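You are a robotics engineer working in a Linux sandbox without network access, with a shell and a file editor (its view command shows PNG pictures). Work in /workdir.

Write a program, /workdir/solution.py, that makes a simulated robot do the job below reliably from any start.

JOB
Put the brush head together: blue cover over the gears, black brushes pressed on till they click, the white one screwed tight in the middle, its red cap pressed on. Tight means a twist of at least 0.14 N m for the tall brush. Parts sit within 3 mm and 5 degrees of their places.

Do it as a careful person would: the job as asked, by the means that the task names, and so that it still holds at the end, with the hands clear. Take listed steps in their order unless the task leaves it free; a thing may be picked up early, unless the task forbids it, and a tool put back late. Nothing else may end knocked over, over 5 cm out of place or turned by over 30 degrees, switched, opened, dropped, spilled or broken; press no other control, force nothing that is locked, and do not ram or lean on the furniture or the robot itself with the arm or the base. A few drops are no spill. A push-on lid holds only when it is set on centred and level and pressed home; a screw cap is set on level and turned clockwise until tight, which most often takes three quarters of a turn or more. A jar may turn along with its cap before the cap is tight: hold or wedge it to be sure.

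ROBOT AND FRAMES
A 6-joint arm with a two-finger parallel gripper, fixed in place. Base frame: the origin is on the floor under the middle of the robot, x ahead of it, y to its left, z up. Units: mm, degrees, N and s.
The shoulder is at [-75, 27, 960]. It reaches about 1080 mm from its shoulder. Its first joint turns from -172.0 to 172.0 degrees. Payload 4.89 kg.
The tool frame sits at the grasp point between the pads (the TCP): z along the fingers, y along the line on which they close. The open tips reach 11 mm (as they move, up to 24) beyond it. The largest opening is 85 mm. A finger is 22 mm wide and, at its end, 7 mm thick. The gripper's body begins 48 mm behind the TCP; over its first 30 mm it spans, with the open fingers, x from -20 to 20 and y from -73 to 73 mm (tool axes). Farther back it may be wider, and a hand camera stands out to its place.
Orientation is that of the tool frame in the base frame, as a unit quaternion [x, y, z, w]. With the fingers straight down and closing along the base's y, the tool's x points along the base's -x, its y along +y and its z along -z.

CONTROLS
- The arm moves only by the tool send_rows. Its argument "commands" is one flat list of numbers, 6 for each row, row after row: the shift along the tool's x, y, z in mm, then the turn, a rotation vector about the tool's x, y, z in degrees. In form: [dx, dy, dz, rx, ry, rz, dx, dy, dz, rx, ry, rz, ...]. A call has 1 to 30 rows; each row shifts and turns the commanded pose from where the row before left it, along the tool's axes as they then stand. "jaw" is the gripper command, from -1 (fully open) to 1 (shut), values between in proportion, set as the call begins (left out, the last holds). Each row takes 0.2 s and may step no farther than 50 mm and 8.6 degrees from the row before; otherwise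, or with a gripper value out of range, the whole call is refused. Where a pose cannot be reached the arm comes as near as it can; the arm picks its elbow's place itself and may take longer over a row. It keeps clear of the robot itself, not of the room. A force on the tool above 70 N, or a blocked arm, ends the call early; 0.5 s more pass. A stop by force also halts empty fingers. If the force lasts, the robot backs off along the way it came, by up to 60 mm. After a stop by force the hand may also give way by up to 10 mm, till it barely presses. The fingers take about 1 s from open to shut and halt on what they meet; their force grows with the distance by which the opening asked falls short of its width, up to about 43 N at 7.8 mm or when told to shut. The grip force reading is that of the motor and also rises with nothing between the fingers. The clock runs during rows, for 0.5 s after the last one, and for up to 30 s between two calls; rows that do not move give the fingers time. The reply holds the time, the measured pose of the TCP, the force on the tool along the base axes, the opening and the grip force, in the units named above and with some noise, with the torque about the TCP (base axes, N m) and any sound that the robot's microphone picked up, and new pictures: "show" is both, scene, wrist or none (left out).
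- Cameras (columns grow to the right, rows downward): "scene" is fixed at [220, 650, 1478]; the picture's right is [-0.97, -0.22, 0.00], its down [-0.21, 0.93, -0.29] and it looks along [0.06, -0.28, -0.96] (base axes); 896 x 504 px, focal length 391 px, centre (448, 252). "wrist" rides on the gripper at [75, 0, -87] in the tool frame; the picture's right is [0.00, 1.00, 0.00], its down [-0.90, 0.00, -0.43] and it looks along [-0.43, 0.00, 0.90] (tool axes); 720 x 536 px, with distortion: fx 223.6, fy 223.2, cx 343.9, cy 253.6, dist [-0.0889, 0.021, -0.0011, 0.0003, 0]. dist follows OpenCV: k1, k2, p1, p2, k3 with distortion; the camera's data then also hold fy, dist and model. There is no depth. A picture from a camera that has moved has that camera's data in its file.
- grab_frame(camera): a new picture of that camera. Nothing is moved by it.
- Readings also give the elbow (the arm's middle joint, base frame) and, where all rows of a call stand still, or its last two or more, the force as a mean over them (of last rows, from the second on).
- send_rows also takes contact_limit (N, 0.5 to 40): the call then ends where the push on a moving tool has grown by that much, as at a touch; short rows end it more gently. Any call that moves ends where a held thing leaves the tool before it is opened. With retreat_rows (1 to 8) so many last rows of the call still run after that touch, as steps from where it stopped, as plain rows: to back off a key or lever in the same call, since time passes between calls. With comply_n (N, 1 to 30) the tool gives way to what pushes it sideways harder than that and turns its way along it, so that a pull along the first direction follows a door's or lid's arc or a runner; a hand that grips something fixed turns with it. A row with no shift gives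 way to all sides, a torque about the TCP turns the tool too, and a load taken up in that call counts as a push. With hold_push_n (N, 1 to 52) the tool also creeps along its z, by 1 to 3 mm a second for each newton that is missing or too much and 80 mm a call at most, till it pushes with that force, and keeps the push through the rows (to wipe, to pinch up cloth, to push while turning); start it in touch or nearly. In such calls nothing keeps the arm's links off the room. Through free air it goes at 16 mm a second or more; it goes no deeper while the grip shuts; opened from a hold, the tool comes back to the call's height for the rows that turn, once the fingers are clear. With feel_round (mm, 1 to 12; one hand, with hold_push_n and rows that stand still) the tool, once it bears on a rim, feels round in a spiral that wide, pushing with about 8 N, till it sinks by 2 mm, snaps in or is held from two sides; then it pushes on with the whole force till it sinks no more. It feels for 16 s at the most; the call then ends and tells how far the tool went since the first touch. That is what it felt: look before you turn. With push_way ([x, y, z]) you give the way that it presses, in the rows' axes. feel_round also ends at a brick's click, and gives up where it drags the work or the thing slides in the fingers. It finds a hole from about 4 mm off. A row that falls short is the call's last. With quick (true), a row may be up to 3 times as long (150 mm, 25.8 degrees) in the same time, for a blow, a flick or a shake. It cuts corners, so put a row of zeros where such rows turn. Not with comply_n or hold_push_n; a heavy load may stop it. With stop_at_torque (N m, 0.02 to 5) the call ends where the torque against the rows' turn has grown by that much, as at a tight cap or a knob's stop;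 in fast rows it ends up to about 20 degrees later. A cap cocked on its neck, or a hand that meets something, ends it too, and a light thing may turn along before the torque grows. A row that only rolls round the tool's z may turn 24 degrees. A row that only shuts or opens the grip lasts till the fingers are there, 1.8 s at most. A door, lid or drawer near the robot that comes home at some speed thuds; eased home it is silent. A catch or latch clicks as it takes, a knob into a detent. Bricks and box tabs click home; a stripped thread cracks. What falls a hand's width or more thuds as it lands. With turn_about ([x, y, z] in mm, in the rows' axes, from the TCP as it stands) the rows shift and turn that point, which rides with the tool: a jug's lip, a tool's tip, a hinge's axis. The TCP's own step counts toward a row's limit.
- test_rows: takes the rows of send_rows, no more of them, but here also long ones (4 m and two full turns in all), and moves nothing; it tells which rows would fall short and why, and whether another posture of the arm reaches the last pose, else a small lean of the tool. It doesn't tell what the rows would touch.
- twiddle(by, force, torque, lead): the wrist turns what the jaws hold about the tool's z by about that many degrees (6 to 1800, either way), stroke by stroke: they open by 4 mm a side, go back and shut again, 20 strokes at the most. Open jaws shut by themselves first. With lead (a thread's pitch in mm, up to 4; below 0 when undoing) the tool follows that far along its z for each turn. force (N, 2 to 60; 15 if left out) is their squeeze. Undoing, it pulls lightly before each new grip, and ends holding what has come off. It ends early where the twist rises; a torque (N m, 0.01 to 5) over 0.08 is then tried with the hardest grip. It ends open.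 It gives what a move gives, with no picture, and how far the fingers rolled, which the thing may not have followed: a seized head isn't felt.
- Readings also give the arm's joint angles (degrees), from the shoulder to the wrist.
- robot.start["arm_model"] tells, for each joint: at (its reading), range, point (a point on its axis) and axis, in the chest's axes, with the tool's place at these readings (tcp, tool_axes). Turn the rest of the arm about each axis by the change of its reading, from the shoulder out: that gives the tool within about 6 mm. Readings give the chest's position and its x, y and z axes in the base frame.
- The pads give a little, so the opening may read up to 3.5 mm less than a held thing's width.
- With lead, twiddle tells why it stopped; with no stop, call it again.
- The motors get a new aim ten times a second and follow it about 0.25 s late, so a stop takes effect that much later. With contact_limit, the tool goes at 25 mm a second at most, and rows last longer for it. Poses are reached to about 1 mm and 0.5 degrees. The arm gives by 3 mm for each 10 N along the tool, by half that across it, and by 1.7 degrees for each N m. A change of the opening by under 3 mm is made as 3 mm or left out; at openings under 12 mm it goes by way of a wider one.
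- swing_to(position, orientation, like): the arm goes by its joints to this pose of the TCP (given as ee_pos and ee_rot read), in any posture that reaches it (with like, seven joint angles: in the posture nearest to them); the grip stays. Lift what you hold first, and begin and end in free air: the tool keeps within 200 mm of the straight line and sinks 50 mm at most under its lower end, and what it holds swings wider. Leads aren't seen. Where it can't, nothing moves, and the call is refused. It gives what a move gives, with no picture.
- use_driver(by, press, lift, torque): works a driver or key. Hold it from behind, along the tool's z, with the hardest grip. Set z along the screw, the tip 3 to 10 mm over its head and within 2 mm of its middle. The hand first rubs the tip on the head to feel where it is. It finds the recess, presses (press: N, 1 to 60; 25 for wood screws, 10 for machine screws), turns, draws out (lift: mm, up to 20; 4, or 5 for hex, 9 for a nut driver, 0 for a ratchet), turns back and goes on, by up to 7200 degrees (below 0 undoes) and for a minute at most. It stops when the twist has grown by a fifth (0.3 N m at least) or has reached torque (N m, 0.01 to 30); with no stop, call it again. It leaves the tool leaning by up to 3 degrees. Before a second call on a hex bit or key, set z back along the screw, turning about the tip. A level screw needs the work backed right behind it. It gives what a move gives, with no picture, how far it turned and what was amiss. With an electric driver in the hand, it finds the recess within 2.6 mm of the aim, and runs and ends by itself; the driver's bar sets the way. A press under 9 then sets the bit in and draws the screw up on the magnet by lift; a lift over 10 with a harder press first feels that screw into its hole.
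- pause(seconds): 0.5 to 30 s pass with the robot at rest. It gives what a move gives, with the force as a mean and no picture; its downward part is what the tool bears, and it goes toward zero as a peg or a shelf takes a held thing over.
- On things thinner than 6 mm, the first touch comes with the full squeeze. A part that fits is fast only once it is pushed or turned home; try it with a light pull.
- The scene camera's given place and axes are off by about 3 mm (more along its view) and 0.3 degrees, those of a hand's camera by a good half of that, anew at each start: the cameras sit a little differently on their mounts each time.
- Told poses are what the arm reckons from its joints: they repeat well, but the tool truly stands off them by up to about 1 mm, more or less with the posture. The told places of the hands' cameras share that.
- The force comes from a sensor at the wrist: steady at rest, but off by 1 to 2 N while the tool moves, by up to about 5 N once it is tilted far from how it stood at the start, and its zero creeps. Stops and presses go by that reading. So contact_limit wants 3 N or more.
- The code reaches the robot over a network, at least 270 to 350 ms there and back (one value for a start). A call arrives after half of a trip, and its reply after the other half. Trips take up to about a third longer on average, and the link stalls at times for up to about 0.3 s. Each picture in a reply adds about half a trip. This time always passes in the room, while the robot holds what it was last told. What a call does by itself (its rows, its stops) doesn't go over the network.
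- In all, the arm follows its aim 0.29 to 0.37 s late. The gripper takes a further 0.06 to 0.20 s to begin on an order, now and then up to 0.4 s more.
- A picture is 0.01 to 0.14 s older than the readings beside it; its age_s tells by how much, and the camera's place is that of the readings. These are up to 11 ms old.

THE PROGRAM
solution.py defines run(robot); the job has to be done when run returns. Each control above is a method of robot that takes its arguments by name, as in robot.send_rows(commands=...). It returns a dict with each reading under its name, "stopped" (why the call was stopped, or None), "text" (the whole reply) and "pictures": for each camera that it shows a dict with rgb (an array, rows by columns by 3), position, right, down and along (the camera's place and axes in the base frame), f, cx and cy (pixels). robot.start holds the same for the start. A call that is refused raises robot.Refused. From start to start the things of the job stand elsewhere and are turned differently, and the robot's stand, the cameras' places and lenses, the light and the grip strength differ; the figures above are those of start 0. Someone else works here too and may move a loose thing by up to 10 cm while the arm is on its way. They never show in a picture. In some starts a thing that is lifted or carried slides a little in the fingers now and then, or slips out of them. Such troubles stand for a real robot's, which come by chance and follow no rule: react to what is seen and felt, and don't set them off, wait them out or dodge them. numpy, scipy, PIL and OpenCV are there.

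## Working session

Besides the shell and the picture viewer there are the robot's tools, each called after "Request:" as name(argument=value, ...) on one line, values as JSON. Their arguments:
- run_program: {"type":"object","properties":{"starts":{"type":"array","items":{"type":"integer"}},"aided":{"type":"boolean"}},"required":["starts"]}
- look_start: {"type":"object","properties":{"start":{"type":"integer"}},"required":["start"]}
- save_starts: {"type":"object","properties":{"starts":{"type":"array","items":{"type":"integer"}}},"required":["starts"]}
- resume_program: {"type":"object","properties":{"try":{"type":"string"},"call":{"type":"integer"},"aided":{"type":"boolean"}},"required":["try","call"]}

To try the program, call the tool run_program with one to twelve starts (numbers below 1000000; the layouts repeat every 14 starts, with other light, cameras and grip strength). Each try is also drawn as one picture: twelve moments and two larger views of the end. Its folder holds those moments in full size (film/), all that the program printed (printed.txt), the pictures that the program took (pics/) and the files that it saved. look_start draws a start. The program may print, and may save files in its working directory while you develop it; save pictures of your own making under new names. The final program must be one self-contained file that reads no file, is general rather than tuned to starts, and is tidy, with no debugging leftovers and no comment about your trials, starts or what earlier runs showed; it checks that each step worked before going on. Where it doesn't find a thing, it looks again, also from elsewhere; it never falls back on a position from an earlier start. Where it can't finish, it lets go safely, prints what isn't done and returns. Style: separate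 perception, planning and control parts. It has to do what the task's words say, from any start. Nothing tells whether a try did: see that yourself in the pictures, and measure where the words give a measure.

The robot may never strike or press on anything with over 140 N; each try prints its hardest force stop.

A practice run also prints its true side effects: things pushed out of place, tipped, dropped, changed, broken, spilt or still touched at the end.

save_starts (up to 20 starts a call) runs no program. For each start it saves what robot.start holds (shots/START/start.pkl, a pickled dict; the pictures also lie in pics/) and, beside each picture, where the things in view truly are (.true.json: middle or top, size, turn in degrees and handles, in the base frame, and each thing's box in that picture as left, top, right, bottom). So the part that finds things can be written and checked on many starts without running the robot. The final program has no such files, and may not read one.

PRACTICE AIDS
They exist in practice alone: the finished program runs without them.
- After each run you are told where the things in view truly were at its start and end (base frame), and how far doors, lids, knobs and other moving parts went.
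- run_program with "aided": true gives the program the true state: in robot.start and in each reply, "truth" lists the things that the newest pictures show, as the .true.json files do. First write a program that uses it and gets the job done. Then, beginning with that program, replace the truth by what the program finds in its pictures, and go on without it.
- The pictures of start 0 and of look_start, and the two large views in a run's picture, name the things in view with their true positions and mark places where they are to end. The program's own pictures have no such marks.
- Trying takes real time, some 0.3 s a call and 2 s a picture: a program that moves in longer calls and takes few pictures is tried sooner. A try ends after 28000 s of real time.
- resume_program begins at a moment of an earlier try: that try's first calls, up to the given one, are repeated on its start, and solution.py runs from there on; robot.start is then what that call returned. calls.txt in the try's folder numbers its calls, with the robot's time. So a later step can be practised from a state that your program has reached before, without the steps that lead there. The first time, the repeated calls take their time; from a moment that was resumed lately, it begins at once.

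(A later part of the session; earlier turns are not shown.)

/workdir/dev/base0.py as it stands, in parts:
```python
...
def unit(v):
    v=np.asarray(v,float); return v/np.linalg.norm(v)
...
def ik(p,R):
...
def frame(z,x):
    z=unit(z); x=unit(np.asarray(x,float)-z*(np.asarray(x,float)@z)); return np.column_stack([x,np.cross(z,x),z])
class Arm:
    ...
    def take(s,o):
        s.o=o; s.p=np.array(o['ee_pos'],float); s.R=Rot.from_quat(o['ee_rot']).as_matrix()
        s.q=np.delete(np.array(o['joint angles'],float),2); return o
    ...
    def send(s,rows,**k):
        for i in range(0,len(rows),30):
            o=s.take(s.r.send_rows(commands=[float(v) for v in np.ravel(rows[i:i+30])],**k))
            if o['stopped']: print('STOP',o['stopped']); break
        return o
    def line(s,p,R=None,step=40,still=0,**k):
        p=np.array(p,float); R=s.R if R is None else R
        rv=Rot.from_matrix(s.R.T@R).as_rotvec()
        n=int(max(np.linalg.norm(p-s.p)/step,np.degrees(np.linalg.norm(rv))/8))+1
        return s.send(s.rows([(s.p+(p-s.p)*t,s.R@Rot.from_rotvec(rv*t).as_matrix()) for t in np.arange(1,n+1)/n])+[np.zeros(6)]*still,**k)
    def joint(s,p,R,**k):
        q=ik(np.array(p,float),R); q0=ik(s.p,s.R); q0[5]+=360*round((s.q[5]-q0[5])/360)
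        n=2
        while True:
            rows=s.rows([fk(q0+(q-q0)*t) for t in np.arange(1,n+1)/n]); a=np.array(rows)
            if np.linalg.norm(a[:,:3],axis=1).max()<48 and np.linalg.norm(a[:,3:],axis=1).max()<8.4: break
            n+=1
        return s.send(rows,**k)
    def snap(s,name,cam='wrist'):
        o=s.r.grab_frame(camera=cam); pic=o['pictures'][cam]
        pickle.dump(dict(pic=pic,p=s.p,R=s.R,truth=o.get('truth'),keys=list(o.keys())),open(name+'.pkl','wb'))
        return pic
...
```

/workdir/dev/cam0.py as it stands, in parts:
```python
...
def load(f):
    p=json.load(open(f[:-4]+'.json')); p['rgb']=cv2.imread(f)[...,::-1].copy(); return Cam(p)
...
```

View /workdir/pics/a.png

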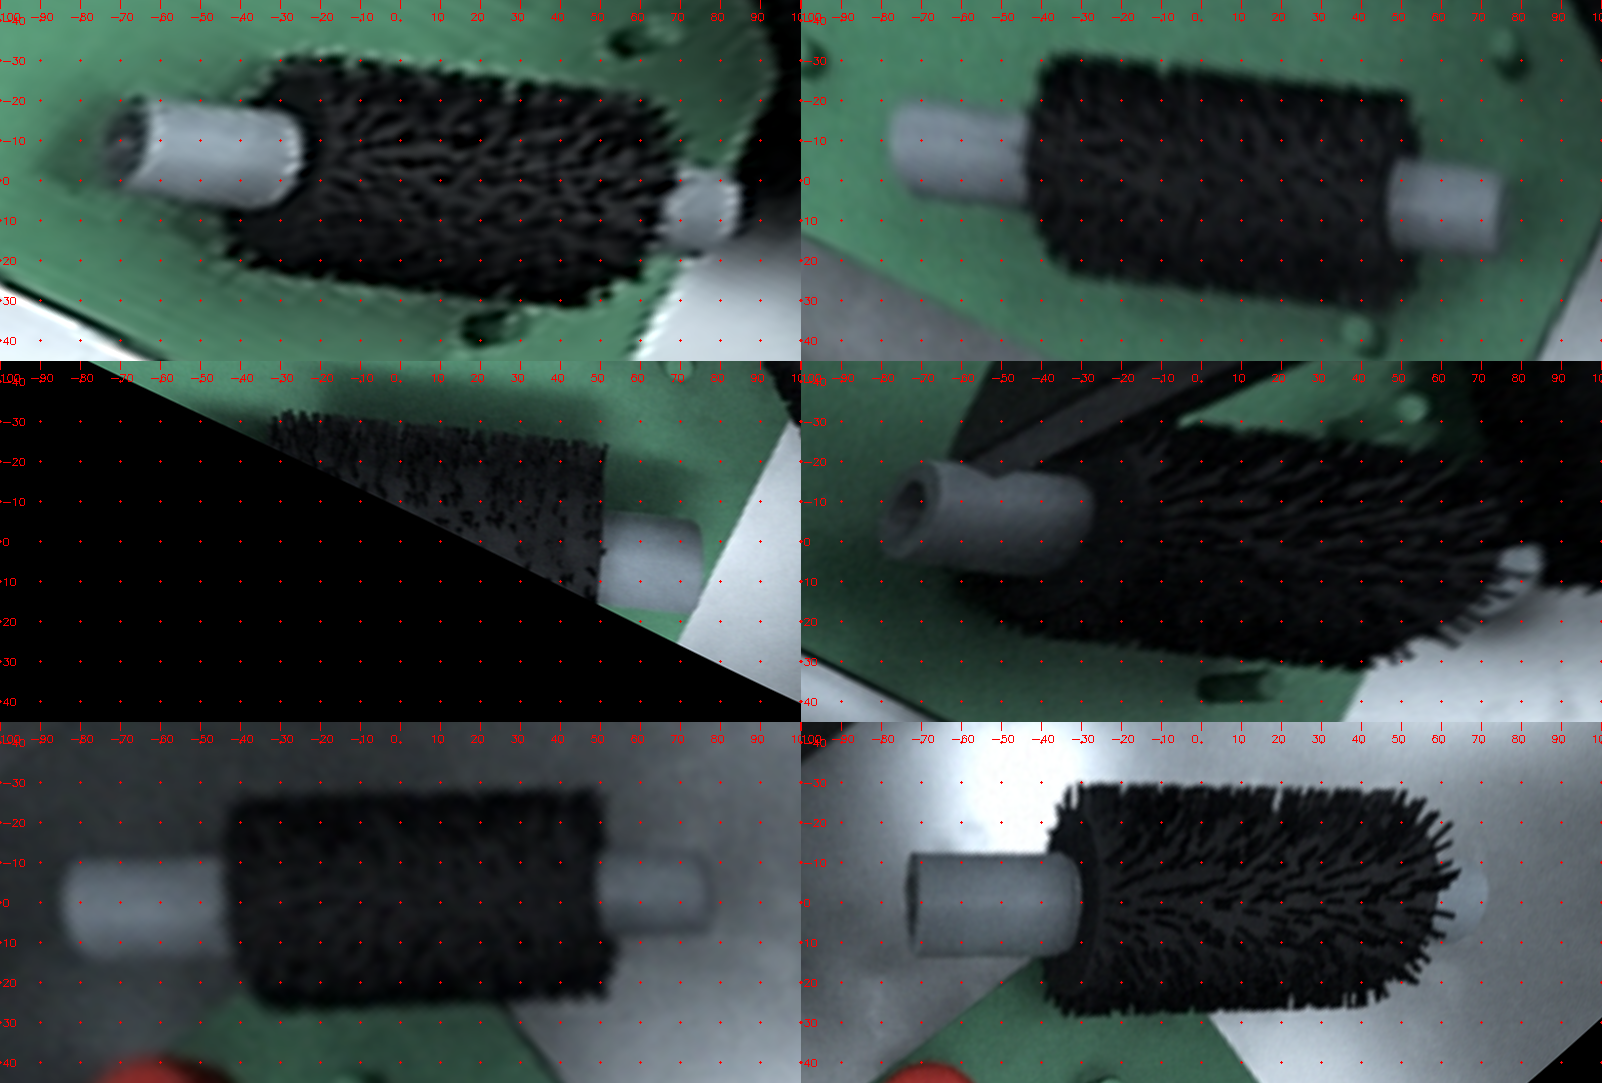

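```bash
cd /workdir; cat > dev/exp0.py <<'E'
def jaw(mm): return float(np.clip(1-2*mm/85,-1,1))
def short(o,tag=''):
    t=[l for l in o['text'].split('\n') if not l.startswith(('ee_rot','elbow','chest','joint'))]
    print(tag,'|',' ; '.join(t),'| stopped',o['stopped'])
def truth(A,robot,names):
    o=robot.grab_frame(camera='scene')
    for t in o.get('truth',[]):
        if t['name'] in names: print('   T',t['name'],t['centre'],t['yaw'],t['tilt'],t['foot_top_z'])
def stub_grasp(c,u,n,top,beta):
    b=np.radians(beta); z=-(np.cos(b)*u+np.sin(b)*n); x=-np.sin(b)*u+np.cos(b)*n
    corner=np.array(c)+(top+2)*u+3*n
    return corner-11*x-24.5*z,frame(z,x)
def cover_step(A,robot):
    h0,h1,h2,h3=np.array([[525,916.5,769.8],[486.4,869.5,779],[571.5,877.5,771.6],[563.2,962.5,760]])
    ex=unit([0.9919,0.0932,-0.0863]); n=unit([0.0725,0.1418,0.9872]); ey=np.cross(n,ex); C=np.column_stack([ex,ey,n])
    th=np.radians(38); z=-n*np.cos(th)+ey*np.sin(th); x=ey*np.cos(th)+n*np.sin(th)
    R=frame(z,x); p=h0-60*ex+2.5*n-7*ey+11*x-24*z
    print(p,ik(p,R),ik(p-60*z,R),ik(p+60*Z,R))
    A.joint(p-60*z+60*Z,R,jaw=jaw(45)); A.line(p-50*z,R,still=2); A.snap('c0')
    short(A.line(p,R,step=10,contact_limit=8),'down'); short(A.send([np.zeros(6)]*2,jaw=1),'shut')
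    g=(A.R.T@(h0-A.p),A.R.T@C); A.snap('c1')
    short(A.line(p+100*Z,R,step=15,still=3),'lift'); A.snap('c2'); truth(A,robot,['gear cover'])
    T=np.eye(3); R=T@g[1].T; p=np.array([552.7,631.6,788])-R@g[0]
    print(p,ik(p,R))
    A.joint(p+100*Z,R); short(A.line(p+45*Z,R,still=3),'above'); A.snap('c3'); truth(A,robot,['gear cover'])
    short(A.line(p-8*Z,R,step=4,contact_limit=8),'place'); print(A.p-p); A.snap('c4'); truth(A,robot,['gear cover','brush drive'])
    short(A.send([np.zeros(6)]*3,jaw=jaw(45)),'open'); A.line(A.p-50*R[:,2]+60*Z,R,still=2); A.snap('c5'); truth(A,robot,['gear cover','brush drive'])
def brush_step(A,robot,c,u,top,length,spindle,az,tag,force=10):
    c=np.array(c,float); u=unit(u); p,R=stub_grasp(c,u,unit(Z-u*u[2]),top,45); z=R[:,2]
    print(p,ik(p,R))
    A.joint(p-60*z+120*Z,R,jaw=jaw(45)); A.line(p-50*z,R,still=2); A.snap(tag+'0')
    short(A.line(p,R,step=10,contact_limit=8),'down'); short(A.send([np.zeros(6)]*2,jaw=1),'shut'); A.snap(tag+'1')
    short(A.line(p+220*Z,R,step=20,still=3),'lift'); A.snap(tag+'2')
    p,R=stub_grasp(np.array(spindle)+length/2*Z,Z,unit(az),top,45); print(p,ik(p,R))
    A.joint(p+150*Z,R); short(A.line(p+8*Z,R,still=3),'above'); A.snap(tag+'3'); truth(A,robot,['short brush','tall brush'])
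    short(A.line(p-45*Z,R,step=4,contact_limit=force),'place'); print(A.p-p); A.snap(tag+'4'); truth(A,robot,['short brush','tall brush','brush drive'])
    short(A.send([np.zeros(6)]*3,jaw=jaw(45)),'open'); A.line(A.p-50*R[:,2]+60*Z,R,still=2); A.snap(tag+'5'); truth(A,robot,['short brush','tall brush','brush drive'])
E
cat dev/base0.py dev/exp0.py > solution.py; cat >> solution.py <<'E'
def run(robot):
    A=Arm(robot)
    cover_step(A,robot)
    brush_step(A,robot,[517,307,786],[0.352,-0.942,-0.015],50,148,[595.1,674,822],[-0.6,-0.8,0],'b')
    D=frame(-Z,[-1,0,0])
    A.joint([595.1,674,1020],D,jaw=1); short(A.line([595.1,674,990],D,still=3),'over')
    short(A.line([595.1,674,940],D,step=4,contact_limit=5),'touch')
    for i in range(7):
        short(A.line(A.p-[0,0,2+i*2],D,step=2,still=2),'press'); truth(A,robot,['short brush','brush drive'])
        if A.o['force'][2]>50 or 'click' in A.o['text']: break
    A.line([595.1,674,1020],D); truth(A,robot,['short brush','brush drive','gear cover'])
E
python3 - <<'E'
exec(open('solution.py').read())
p,R=stub_grasp([517,307,786],unit([0.352,-0.942,-0.015]),Z,50,45); print(p,ik(p,R))
p,R=stub_grasp([595,674,896],Z,unit([-.6,-.8,0]),50,45); print(p,ik(p,R))
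p,R=stub_grasp([394,448,778],unit([0,1,0]),Z,59,45); print(p,ik(p,R))
p,R=stub_grasp([553,632,908],Z,unit([0,-1,0]),59,45); print(p,ik(p,R))
print(ik(np.array([595,674,1020.]),frame(-Z,[-1,0,0])))
E
```

```text
[543.98537788 234.78344897 797.39599647] [ -6.45877397  30.12407914 114.2179618  119.63989732  50.57925787
  54.08086941]
[587.47243507 663.96324676 973.10229073] [ 39.71382362  38.66476385  84.9966349  167.86883302  80.5570227
  -9.57390566]
[394.         534.10229073 790.54594155] [ 54.77221673  54.24000923  63.64983379  78.64564972 114.07168749
 -26.53399521]
[553.         619.45405845 994.10229073] [ 30.677418    32.18792682  88.46128969 147.68007236  52.54417242
 -50.00520443]
[42.60005345 60.15724042 16.47795936 76.63519977 90.         42.60005345]
```

Request:
run_program(starts=[1], aided=true)

```text
start 1: the program ran to its end; ended at 97 s after 56 calls; force stops 0; side effects: none; picture: runs/005_start1/film.png
truly, at the start (base frame, mm): brush drive middle [553.0, 632.0, 786.0], turned -90.0 degrees; gear cover middle [525.0, 917.0, 778.0], turned 96.0 degrees; short brush middle [634.0, 520.0, 777.0], turned 111.0 degrees; short brush middle [517.0, 307.0, 786.0], turned -66.0 degrees; short brush middle [678.0, 391.0, 780.0], turned 65.0 degrees; short brush middle [610.0, 216.0, 784.0], turned -155.0 degrees; tall brush middle [394.0, 448.0, 778.0], turned -90.0 degrees; bumper cap middle [609.0, 303.0, 770.0], turned -76.0 degrees; cutlery burnisher power switch middle [880.0, 9.0, 935.0], turned to 90.0 degrees (shut 0.0, open 90.0); brush head brush board middle [544.0, 346.0, 762.0], turned -91.0 degrees
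truly, at the end (base frame, mm): brush drive middle [553.0, 632.0, 786.0], turned -90.0 degrees; gear cover middle [554.0, 631.0, 795.0], turned 90.0 degrees; short brush middle [634.0, 520.0, 777.0], turned 111.0 degrees; short brush middle [596.0, 675.0, 864.0], turned -128.0 degrees; short brush middle [678.0, 391.0, 780.0], turned 65.0 degrees; short brush middle [610.0, 215.0, 784.0], turned -156.0 degrees; tall brush middle [394.0, 448.0, 778.0], turned -90.0 degrees; bumper cap middle [609.0, 303.0, 770.0], turned -76.0 degrees; water glass middle [870.0, 754.0, 903.0], turned -178.0 degrees; brush head cover board middle [485.0, 857.0, 758.0], turned -117.0 degrees; water glass middle [871.0, 846.0, 903.0], turned -178.0 degrees; water glass middle [961.0, 754.0, 903.0], turned 177.0 degrees; brush head brush board middle [544.0, 346.0, 762.0], turned -91.0 degrees; water glass middle [957.0, 844.0, 903.0], turned -179.0 degrees
truly, parts that move: cutlery burnisher power switch turns from 0 (shut) to 90 (open) degrees: 90 at the start, 90 to 90 on the way, 90 at the end
rt brush [610.0, 215.0, 784.0] -156.0 99 [744.0, 824.0]
press | clock: 84.3 ; ee_pos: [595.5, 673.6, 962.8] ; force: [-1.6, -0.4, 20.7] ; mean force: [-1.6, -0.4, 20.67] ; wrist_torque: [0.01, -0.01, 0.0] ; opening: 0.0 ; grip_force: 31.6 | stopped None
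   T brush drive [553.0, 632.0, 786.0] -90.0 0 [750.0, 822.0]
   T short brush [634.0, 520.0, 777.0] 111.0 90 [744.0, 810.0]
   T short brush [596.0, 675.0, 865.0] -128.0 0 [791.0, 939.0]
   T short brush [678.0, 391.0, 780.0] 65.0 85 [736.0, 824.0]
   T short brush [610.0, 215.0, 784.0] -156.0 99 [744.0, 824.0]
press | clock: 87.3 ; ee_pos: [595.5, 673.7, 961.8] ; force: [-2.3, -1.6, 32.2] ; mean force: [-2.15, -1.5, 32.02] ; wrist_torque: [-0.07, 0.08, -0.01] ; opening: 0.0 ; grip_force: 32.2 ; heard: snap | stopped None
   T brush drive [553.0, 632.0, 786.0] -90.0 0 [750.0, 822.0]
   T short brush [634.0, 520.0, 777.0] 111.0 90 [744.0, 810.0]
   T short brush [596.0, 675.0, 864.0] -128.0 0 [790.0, 938.0]
   T short brush [678.0, 391.0, 780.0] 65.0 85 [736.0, 824.0]
   T short brush [610.0, 215.0, 784.0] -156.0 99 [744.0, 824.0]
press | clock: 90.6 ; ee_pos: [595.5, 673.9, 961.8] ; force: [-3.0, -2.5, 49.7] ; mean force: [-2.94, -2.53, 49.55] ; wrist_torque: [-0.05, 0.14, 0.0] ; opening: 0.0 ; grip_force: 31.7 | stopped None
   T brush drive [553.0, 632.0, 786.0] -90.0 0 [750.0, 822.0]
   T short brush [634.0, 520.0, 777.0] 111.0 90 [744.0, 810.0]
   T short brush [596.0, 675.0, 864.0] -128.0 0 [790.0, 938.0]
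   T short brush [678.0, 391.0, 780.0] 65.0 85 [736.0, 824.0]
   T short brush [610.0, 215.0, 784.0] -156.0 99 [744.0, 824.0]
press | clock: 94.1 ; ee_pos: [595.3, 673.6, 961.7] ; force: [-2.4, -1.5, 69.0] ; mean force: [-2.16, -1.87, 68.85] ; wrist_torque: [-0.04, 0.21, 0.01] ; opening: 0.0 ; grip_force: 32.0 | stopped None
   T brush drive [553.0, 632.0, 786.0] -90.0 0 [750.0, 822.0]
   T short brush [634.0, 520.0, 777.0] 111.0 90 [744.0, 810.0]
   T short brush [596.0, 675.0, 864.0] -128.0 0 [790.0, 938.0]
   T short brush [678.0, 391.0, 780.0] 65.0 85 [736.0, 824.0]
   T short brush [610.0, 215.0, 784.0] -156.0 99 [744.0, 824.0]
   T brush drive [553.0, 632.0, 786.0] -90.0 0 [750.0, 822.0]
   T gear cover [554.0, 631.0, 795.0] 90.0 0 [783.0, 807.0]
   T short brush [634.0, 520.0, 777.0] 111.0 90 [744.0, 810.0]
   T short brush [596.0, 675.0, 864.0] -128.0 0 [790.0, 938.0]
   T short brush [678.0, 391.0, 780.0] 65.0 85 [736.0, 824.0]
   T short brush [610.0, 215.0, 784.0] -156.0 99 [744.0, 824.0]
```

```bash
cd /workdir; grep -v -E "\[(63[34]|678|610).0, " runs/005_start1/printed.txt | head -60 | cut -c1-420; cat > dev/pk.py <<'E'
import sys,pickle,cv2,numpy as np
out=sys.argv[1]; d=sys.argv[2]; ims=[]
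for n in sys.argv[3:]:
    i=np.ascontiguousarray(pickle.load(open(f'{d}/{n}.pkl','rb'))['pic']['rgb'][:400,60:660,::-1]); cv2.putText(i,n,(4,16),0,0.6,(0,255,255),2); ims.append(i)
while len(ims)%3: ims.append(ims[0]*0)
cv2.imwrite(out,np.vstack([np.hstack(ims[i:i+3]) for i in range(0,len(ims),3)]))
E
python3 dev/pk.py pics/a.png runs/005_start1 c0 c1 c2 c3 c4 c5 b0 b1 b2 b3 b4 b5
```

```text
[468.89589928 901.98706259 804.55790421] [ 52.14101719  75.2739557   27.95186606 123.4135164   66.44902057
 142.36233367] [ 50.55465821  66.64809851  37.73994634 123.91699563  65.91010222
 140.73137163] [ 52.14101719  72.01244375  25.74263336 117.94277175  66.44902057
 142.36233367]
down | clock: 10.8 ; ee_pos: [468.4, 902.6, 804.5] ; force: [-0.3, 0.2, 0.2] ; wrist_torque: [-0.02, -0.02, -0.06] ; opening: 45.1 ; grip_force: 0.0 | stopped None
shut | clock: 12.8 ; ee_pos: [468.7, 902.5, 804.9] ; force: [-0.4, -0.1, 0.9] ; mean force: [-0.36, 0.07, 0.66] ; wrist_torque: [-0.01, -0.1, -0.06] ; opening: 30.0 ; grip_force: 41.9 | stopped None
lift | clock: 16.5 ; ee_pos: [470.0, 902.3, 904.3] ; force: [-0.6, 0.5, -1.2] ; mean force: [-0.63, 0.45, -1.04] ; wrist_torque: [-0.05, 0.0, -0.12] ; opening: 30.0 ; grip_force: 41.9 | stopped None
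   T gear cover [528.0, 916.0, 878.0] 96.0 8 [852.0, 905.0]
[492.52208616 618.97235669 816.58480865] [ 35.2687135   42.67407337  98.41873701 165.001835    59.84453575
 131.78863692]
above | clock: 22.7 ; ee_pos: [492.8, 619.8, 861.6] ; force: [-0.2, 0.4, -0.4] ; mean force: [-0.39, 0.33, -0.3] ; wrist_torque: [-0.09, 0.04, -0.09] ; opening: 30.0 ; grip_force: 41.5 | stopped None
   T gear cover [554.0, 631.0, 842.0] 90.0 1 [828.0, 856.0]
STOP stopped in row 14: the force on the tool changed by as much as was asked; the commanded pose now lies on the row's line, as far along as the tool got
place | clock: 27.8 ; ee_pos: [492.5, 619.4, 815.3] ; force: [-0.7, 0.0, 1.7] ; wrist_torque: [0.04, -0.04, -0.08] ; opening: 30.0 ; grip_force: 41.7 ; stopped in row 14: the force on the tool changed by as much as was asked; the commanded pose now lies on the row's line, as far along as the tool got | stopped stopped in row 14: the force on the tool changed by as much as was asked; the commanded pose now lies on the
[-0.02208616  0.42764331 -1.28480865]
   T brush drive [553.0, 632.0, 786.0] -90.0 0 [750.0, 822.0]
   T gear cover [554.0, 631.0, 795.0] 90.0 0 [783.0, 807.0]
open | clock: 31.0 ; ee_pos: [492.5, 619.4, 815.4] ; force: [-0.8, 0.2, 1.2] ; mean force: [-0.74, 0.09, 1.27] ; wrist_torque: [-0.1, -0.08, -0.14] ; opening: 45.1 ; grip_force: 0.1 | stopped None
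   T brush drive [553.0, 632.0, 786.0] -90.0 0 [750.0, 822.0]
   T gear cover [554.0, 631.0, 795.0] 90.0 0 [783.0, 807.0]
[544.05087506 234.60816958 797.39460101] [ -6.59762275  30.25340341 114.12080016 119.24141311  50.29253313
  53.70949389]
STOP stopped in row 6: the force on the tool changed by as much as was asked; the commanded pose now lies on the row's line, as far along as the tool got
down | clock: 43.7 ; ee_pos: [544.9, 233.2, 799.9] ; force: [-0.7, 0.5, 0.9] ; wrist_torque: [-0.12, -0.06, -0.14] ; opening: 45.1 ; grip_force: 0.1 ; stopped in row 6: the force on the tool changed by as much as was asked; the commanded pose now lies on the row's line, as far along as the tool got | stopped stopped in row 6: the force on the tool changed by as much as was asked; the commanded pose now lies on the ro
shut | clock: 45.7 ; ee_pos: [544.9, 232.6, 799.1] ; force: [-0.4, 0.1, 0.7] ; mean force: [-0.48, 0.34, 0.88] ; wrist_torque: [-0.11, -0.04, -0.11] ; opening: 22.1 ; grip_force: 41.9 | stopped None
lift | clock: 50.0 ; ee_pos: [543.8, 235.2, 1018.1] ; force: [-1.1, 0.7, -0.5] ; mean force: [-1.2, 0.72, -0.15] ; wrist_torque: [-0.13, -0.11, -0.2] ; opening: 22.1 ; grip_force: 41.5 | stopped None
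[587.57243507 663.96324676 973.10229073] [ 39.70830642  38.67182384  84.98368464 167.86228483  80.55317581
  -9.57791488]
above | clock: 57.7 ; ee_pos: [587.1, 663.6, 981.6] ; force: [-1.3, -0.2, 0.3] ; mean force: [-1.14, 0.04, -0.07] ; wrist_torque: [-0.05, -0.06, -0.18] ; opening: 22.1 ; grip_force: 41.8 | stopped None
   T short brush [596.0, 676.0, 902.0] -128.0 1 [828.0, 977.0]
   T tall brush [394.0, 448.0, 778.0] -90.0 90 [750.0, 806.0]
STOP stopped in row 13: the force on the tool changed by as much as was asked; the commanded pose now lies on the row's line, as far along as the tool got
place | clock: 62.6 ; ee_pos: [587.3, 663.6, 944.3] ; force: [0.0, 0.4, 1.8] ; wrist_torque: [0.06, -0.19, -0.15] ; opening: 22.1 ; grip_force: 41.8 ; stopped in row 13: the force on the tool changed by as much as was asked; the commanded pose now lies on the row's line, as far along as the tool got | stopped stopped in row 13: the force on the tool changed by as much as was asked; the commanded pose now lies on the 
[ -0.27243507  -0.36324676 -28.80229073]
   T brush drive [553.0, 632.0, 786.0] -90.0 0 [750.0, 822.0]
   T short brush [596.0, 675.0, 865.0] -128.0 0 [791.0, 940.0]
   T tall brush [394.0, 448.0, 778.0] -90.0 90 [750.0, 806.0]
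open | clock: 65.9 ; ee_pos: [587.2, 663.6, 944.3] ; force: [-0.9, 0.2, 0.8] ; mean force: [-0.84, 0.06, 0.81] ; wrist_torque: [-0.04, -0.06, -0.18] ; opening: 44.9 ; grip_force: 0.0 | stopped None
   T brush drive [553.0, 632.0, 786.0] -90.0 0 [750.0, 822.0]
   T short brush [595.0, 675.0, 865.0] -128.0 0 [791.0, 939.0]
   T tall brush [394.0, 448.0, 778.0] -90.0 90 [750.0, 806.0]
over | clock: 74.1 ; ee_pos: [595.0, 674.1, 990.6] ; force: [0.3, 0.0, 1.0] ; mean force: [0.32, 0.15, 0.4] ; wrist_torque: [-0.02, 0.04, 0.0] ; opening: 0.0 ; grip_force: 22.1 | stopped None
STOP stopped in row 10: the force on the tool changed by as much as was asked; the commanded pose now lies on the row's line, as far along as the tool got
touch | clock: 76.9 ; ee_pos: [594.9, 673.8, 962.8] ; force: [-0.1, -0.5, 1.1] ; wrist_torque: [0.09, -0.01, 0.01] ; opening: 0.0 ; grip_force: 27.7 ; stopped in row 10: the force on the tool changed by as much as was asked; the commanded pose now lies on the row's line, as far along as the tool got | stopped stopped in row 10: the force on the tool changed by as much as was asked; the commanded pose now lies on the 
press | clock: 78.7 ; ee_pos: [594.9, 673.8, 962.8] ; force: [-0.3, -0.6, 4.0] ; mean force: [-0.27, -0.54, 3.83] ; wrist_torque: [0.08, 0.02, 0.01] ; opening: 0.0 ; grip_force: 31.6 | stopped None
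   T brush drive [553.0, 632.0, 786.0] -90.0 0 [750.0, 822.0]
   T short brush [595.0, 675.0, 865.0] -128.0 0 [791.0, 939.0]
press | clock: 81.4 ; ee_pos: [595.6, 673.9, 963.0] ; force: [-0.4, -0.9, 10.0] ; mean force: [-0.44, -0.89, 9.83] ; wrist_torque: [0.11, -0.02, 0.0] ; opening: 0.0 ; grip_force: 31.6 | stopped None
   T brush drive [553.0, 632.0, 786.0] -90.0 0 [750.0, 822.0]
   T short brush [596.0, 675.0, 865.0] -128.0 0 [791.0, 939.0]
press | clock: 84.3 ; ee_pos: [595.5, 673.6, 962.8] ; force: [-1.6, -0.4, 20.7] ; mean force: [-1.6, -0.4, 20.67] ; wrist_torque: [0.01, -0.01, 0.0] ; opening: 0.0 ; grip_force: 31.6 | stopped None
   T brush drive [553.0, 632.0, 786.0] -90.0 0 [750.0, 822.0]
   T short brush [596.0, 675.0, 865.0] -128.0 0 [791.0, 939.0]
press | clock: 87.3 ; ee_pos: [595.5, 673.7, 961.8] ; force: [-2.3, -1.6, 32.2] ; mean force: [-2.15, -1.5, 32.02] ; wrist_torque: [-0.07, 0.08, -0.01] ; opening: 0.0 ; grip_force: 32.2 ; heard: snap | stopped None
   T brush drive [553.0, 632.0, 786.0] -90.0 0 [750.0, 822.0]
   T short brush [596.0, 675.0, 864.0] -128.0 0 [790.0, 938.0]
press | clock: 90.6 ; ee_pos: [595.5, 673.9, 961.8] ; force: [-3.0, -2.5, 49.7] ; mean force: [-2.94, -2.53, 49.55] ; wrist_torque: [-0.05, 0.14, 0.0] ; opening: 0.0 ; grip_force: 31.7 | stopped None
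   T brush drive [553.0, 632.0, 786.0] -90.0 0 [750.0, 822.0]
   T short brush [596.0, 675.0, 864.0] -128.0 0 [790.0, 938.0]
press | clock: 94.1 ; ee_pos: [595.3, 673.6, 961.7] ; force: [-2.4, -1.5, 69.0] ; mean force: [-2.16, -1.87, 68.85] ; wrist_torque: [-0.04, 0.21, 0.01] ; opening: 0.0 ; grip_force: 32.0 | stopped None
```

View /workdir/pics/a.png

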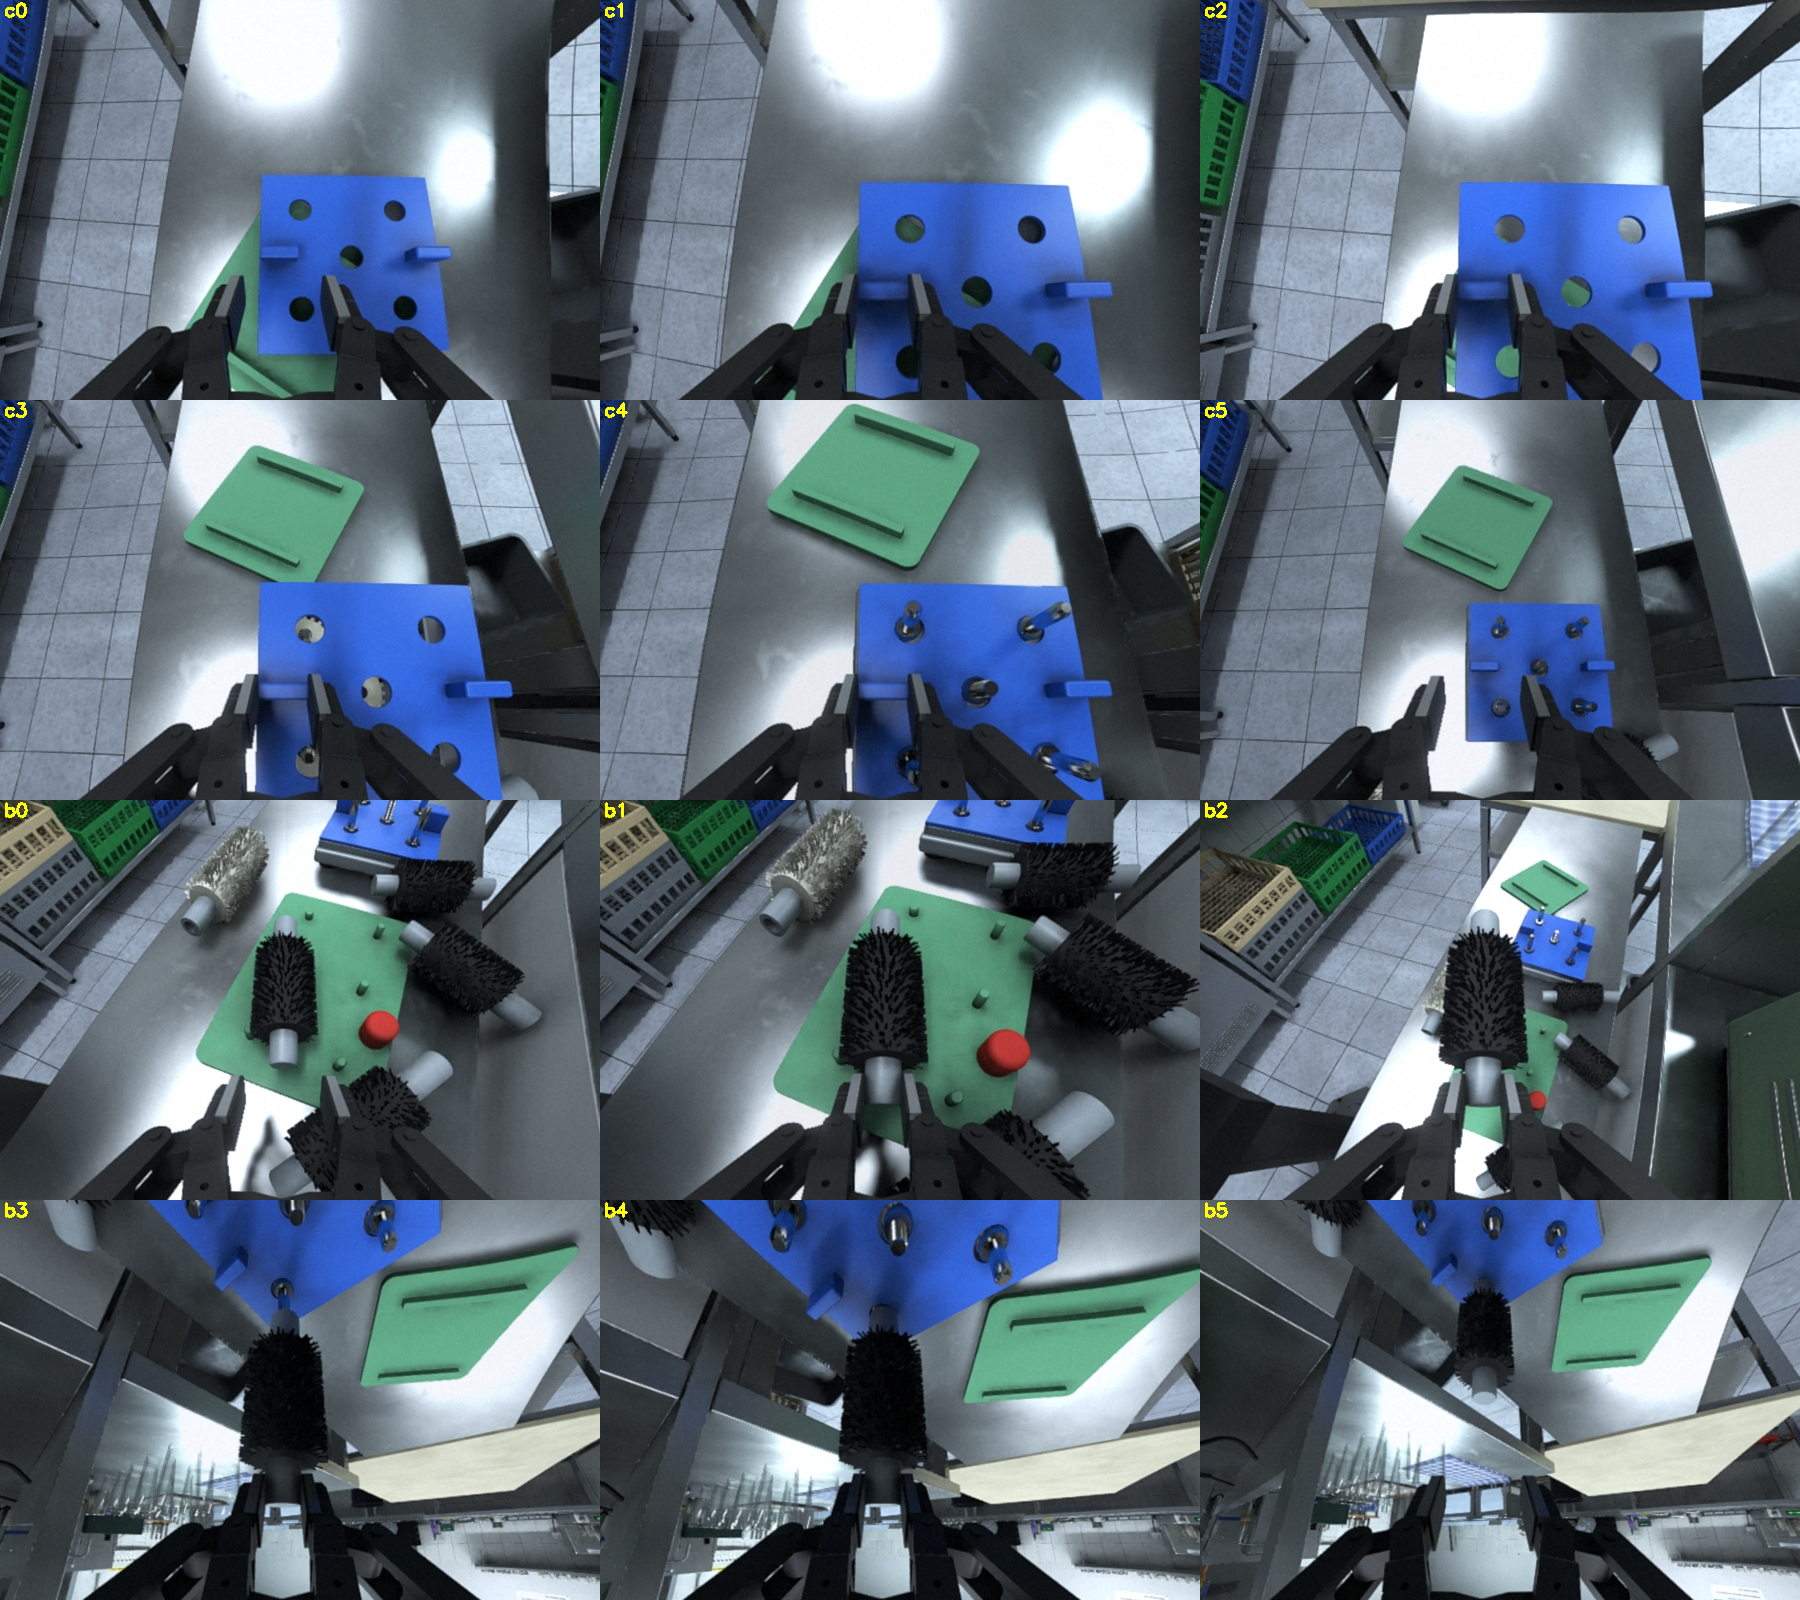

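```bash
cd /workdir; tail -3 runs/005_start1/calls.txt; cat dev/base0.py dev/exp0.py > solution.py; cat >> solution.py <<'E'
def run(robot):
    A=Arm(robot)
    D=frame(-Z,[-1,0,0])
    A.joint([500,600,1080],D)
    brush_step(A,robot,[394,448,778],[0,1,0],59,196,[552.7,631.6,810],[0,-1,0],'t')
    A.joint([552.7,631.6,1060],D,jaw=jaw(40)); A.snap('t6')
    o=robot.grab_frame(camera='scene'); top=[t for t in o['truth'] if t['name']=='tall brush'][0]['foot_top_z'][1]
    short(A.line([552.7,631.6,top-15-20+24],D,step=10,still=2,contact_limit=5),'down'); A.snap('t7')
    for i in range(4):
        o=A.take(robot.twiddle(by=360,force=20,torque=0.2,lead=1.5)); short(o,'twiddle'); truth(A,robot,['tall brush','brush drive'])
        print([k for k in o])
        if o['stopped']: break
    A.snap('t8')
E
```

```text
54 94.6 s grab_frame
55 96.3 s send_rows
56 96.8 s grab_frame
```

Request:
resume_program(try="runs/005_start1", call=56, aided=true)

```text
start 1: the program ran to its end; ended at 240 s after 32 calls; force stops 0; side effects: none; picture: runs/006_start1/film.png
truly, at the start (base frame, mm): brush drive middle [553.0, 632.0, 786.0], turned -90.0 degrees; gear cover middle [525.0, 917.0, 778.0], turned 96.0 degrees; short brush middle [634.0, 520.0, 777.0], turned 111.0 degrees; short brush middle [517.0, 307.0, 786.0], turned -66.0 degrees; short brush middle [678.0, 391.0, 780.0], turned 65.0 degrees; short brush middle [610.0, 216.0, 784.0], turned -155.0 degrees; tall brush middle [394.0, 448.0, 778.0], turned -90.0 degrees; bumper cap middle [609.0, 303.0, 770.0], turned -76.0 degrees; cutlery burnisher power switch middle [880.0, 9.0, 935.0], turned to 90.0 degrees (shut 0.0, open 90.0); brush head brush board middle [544.0, 346.0, 762.0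], turned -91.0 degrees
truly, at the end (base frame, mm): brush drive middle [553.0, 632.0, 786.0], turned -90.0 degrees; gear cover middle [554.0, 631.0, 795.0], turned 90.0 degrees; short brush middle [634.0, 520.0, 777.0], turned 111.0 degrees; short brush middle [596.0, 675.0, 864.0], turned -128.0 degrees; short brush middle [678.0, 391.0, 780.0], turned 65.0 degrees; short brush middle [610.0, 215.0, 784.0], turned -156.0 degrees; tall brush middle [553.0, 632.0, 888.0], turned -84.0 degrees; bumper cap middle [609.0, 303.0, 770.0], turned -76.0 degrees; brush head cover board middle [485.0, 857.0, 758.0], turned -117.0 degrees; water glass middle [870.0, 754.0, 903.0], turned -178.0 degrees; brush head brush board middle [544.0, 346.0, 762.0], turned -91.0 degrees; water glass middle [871.0, 846.0, 903.0], turned -178.0 degrees; water glass middle [961.0, 754.0, 903.0], turned 177.0 degrees
truly, parts that move: cutlery burnisher power switch turns from 0 (shut) to 90 (open) degrees: 90 at the start, 90 to 90 on the way, 90 at the end
-0.14, -0.08, -0.19] ; opening: 44.9 ; grip_force: 0.1 | stopped None
   T brush drive [553.0, 632.0, 786.0] -90.0 0 [750.0, 822.0]
   T short brush [634.0, 520.0, 777.0] 111.0 90 [744.0, 810.0]
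   T short brush [596.0, 675.0, 864.0] -128.0 0 [790.0, 938.0]
   T short brush [678.0, 391.0, 780.0] 65.0 85 [736.0, 824.0]
   T short brush [610.0, 215.0, 784.0] -156.0 99 [744.0, 824.0]
   T tall brush [553.0, 632.0, 893.0] -89.0 0 [795.0, 991.0]
down | clock: 141.4 ; ee_pos: [552.1, 631.6, 980.6] ; force: [-0.2, 0.2, 0.7] ; mean force: [-0.12, 0.24, 0.47] ; wrist_torque: [-0.04, -0.02, 0.0] ; opening: 39.6 ; grip_force: 0.1 | stopped None
twiddle | clock: 171.7 ; ee_pos: [552.7, 632.3, 979.7] ; force: [-0.1, -0.3, 0.2] ; mean force: [-0.2, -0.56, 0.18] ; wrist_torque: [0.03, -0.02, -0.01] ; opening: 32.9 ; grip_force: 0.0 ; fingers rolled: 360.0 ; strokes: 4 | stopped None
   T brush drive [553.0, 632.0, 786.0] -90.0 0 [750.0, 822.0]
   T tall brush [553.0, 632.0, 891.0] -90.0 0 [793.0, 989.0]
['stopped', 'text', 'clock', 'ee_pos', 'ee_rot', 'force', 'mean force', 'wrist_torque', 'opening', 'grip_force', 'joint angles', 'elbow', 'chest position', 'chest axes', 'fingers rolled', 'strokes', 'truth', 'pictures']
twiddle | clock: 201.8 ; ee_pos: [553.1, 632.4, 978.6] ; force: [-0.3, -0.8, -0.4] ; mean force: [-0.44, -0.93, -0.17] ; wrist_torque: [0.11, -0.04, 0.0] ; opening: 32.9 ; grip_force: 0.0 ; fingers rolled: 360.0 ; strokes: 4 | stopped None
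   T brush drive [553.0, 632.0, 786.0] -90.0 0 [750.0, 822.0]
   T tall brush [553.0, 632.0, 890.0] -90.0 0 [792.0, 988.0]
['stopped', 'text', 'clock', 'ee_pos', 'ee_rot', 'force', 'mean force', 'wrist_torque', 'opening', 'grip_force', 'joint angles', 'elbow', 'chest position', 'chest axes', 'fingers rolled', 'strokes', 'truth', 'pictures']
twiddle | clock: 238.6 ; ee_pos: [552.9, 632.5, 977.5] ; force: [-0.7, -0.2, 0.1] ; mean force: [-0.68, -0.19, 0.09] ; wrist_torque: [0.03, -0.09, -0.01] ; opening: 32.9 ; grip_force: 0.0 ; fingers rolled: 310.0 ; strokes: 5 ; stopped: the twist at the wrist rose to the torque asked for | stopped the twist at the wrist rose to the torque asked for
   T brush drive [553.0, 632.0, 786.0] -90.0 0 [750.0, 822.0]
   T tall brush [553.0, 632.0, 888.0] -84.0 0 [790.0, 986.0]
['stopped', 'text', 'clock', 'ee_pos', 'ee_rot', 'force', 'mean force', 'wrist_torque', 'opening', 'grip_force', 'joint angles', 'elbow', 'chest position', 'chest axes', 'fingers rolled', 'strokes', 'truth', 'pictures']
```

```bash
cd /workdir; grep -v -E "\[(63[34]|678|610).0, " runs/006_start1/printed.txt | head -20 | cut -c1-260; python3 dev/pk.py pics/a.png runs/006_start1 t0 t1 t2 t3 t4 t5 t6 t7 t8
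```

```text
[394.         534.10229073 790.54594155] [ 54.77221673  54.24000923  63.64983379  78.64564972 114.07168749
 -26.53399521]
down | clock: 108.3 ; ee_pos: [394.2, 534.1, 790.7] ; force: [-0.7, -1.0, 0.6] ; wrist_torque: [0.08, -0.02, 0.12] ; opening: 45.1 ; grip_force: 0.1 | stopped None
shut | clock: 110.3 ; ee_pos: [394.3, 534.1, 790.7] ; force: [-0.7, -1.1, 0.9] ; mean force: [-0.65, -1.05, 0.73] ; wrist_torque: [0.14, -0.03, 0.11] ; opening: 22.1 ; grip_force: 41.8 | stopped None
lift | clock: 114.8 ; ee_pos: [393.4, 534.0, 1010.1] ; force: [-0.6, -1.0, -1.2] ; mean force: [-0.23, -1.29, -0.99] ; wrist_torque: [0.11, -0.03, 0.07] ; opening: 22.1 ; grip_force: 42.0 | stopped None
[552.7        619.05405845 994.10229073] [ 30.66064293  32.12749927  88.55923255 147.70613794  52.53655014
 -50.02402995]
above | clock: 121.3 ; ee_pos: [553.0, 619.1, 1001.5] ; force: [-0.7, 0.4, -0.1] ; mean force: [-0.59, 0.53, -0.46] ; wrist_torque: [-0.13, -0.06, -0.16] ; opening: 22.1 ; grip_force: 41.9 | stopped None
   T short brush [596.0, 675.0, 864.0] -128.0 0 [790.0, 938.0]
   T tall brush [553.0, 631.0, 915.0] -89.0 0 [817.0, 1013.0]
STOP stopped in row 9: the force on the tool changed by as much as was asked; the commanded pose now lies on the row's line, as far along as the tool got
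place | clock: 125.4 ; ee_pos: [552.6, 619.3, 979.1] ; force: [-0.6, 1.2, 0.9] ; wrist_torque: [0.01, -0.11, -0.18] ; opening: 22.1 ; grip_force: 42.3 ; stopped in row 9: the force on the tool changed by as much as was asked; the commanded pose now lies on the
[ -0.1          0.24594155 -15.00229073]
   T brush drive [553.0, 632.0, 786.0] -90.0 0 [750.0, 822.0]
   T short brush [596.0, 675.0, 864.0] -128.0 0 [790.0, 938.0]
   T tall brush [553.0, 632.0, 893.0] -89.0 0 [795.0, 991.0]
open | clock: 128.7 ; ee_pos: [552.6, 619.3, 979.1] ; force: [-0.9, 0.8, 0.9] ; mean force: [-0.89, 0.69, 0.92] ; wrist_torque: [-0.14, -0.08, -0.19] ; opening: 44.9 ; grip_force: 0.1 | stopped None
   T brush drive [553.0, 632.0, 786.0] -90.0 0 [750.0, 822.0]
   T short brush [596.0, 675.0, 864.0] -128.0 0 [790.0, 938.0]
   T tall brush [553.0, 632.0, 893.0] -89.0 0 [795.0, 991.0]
```

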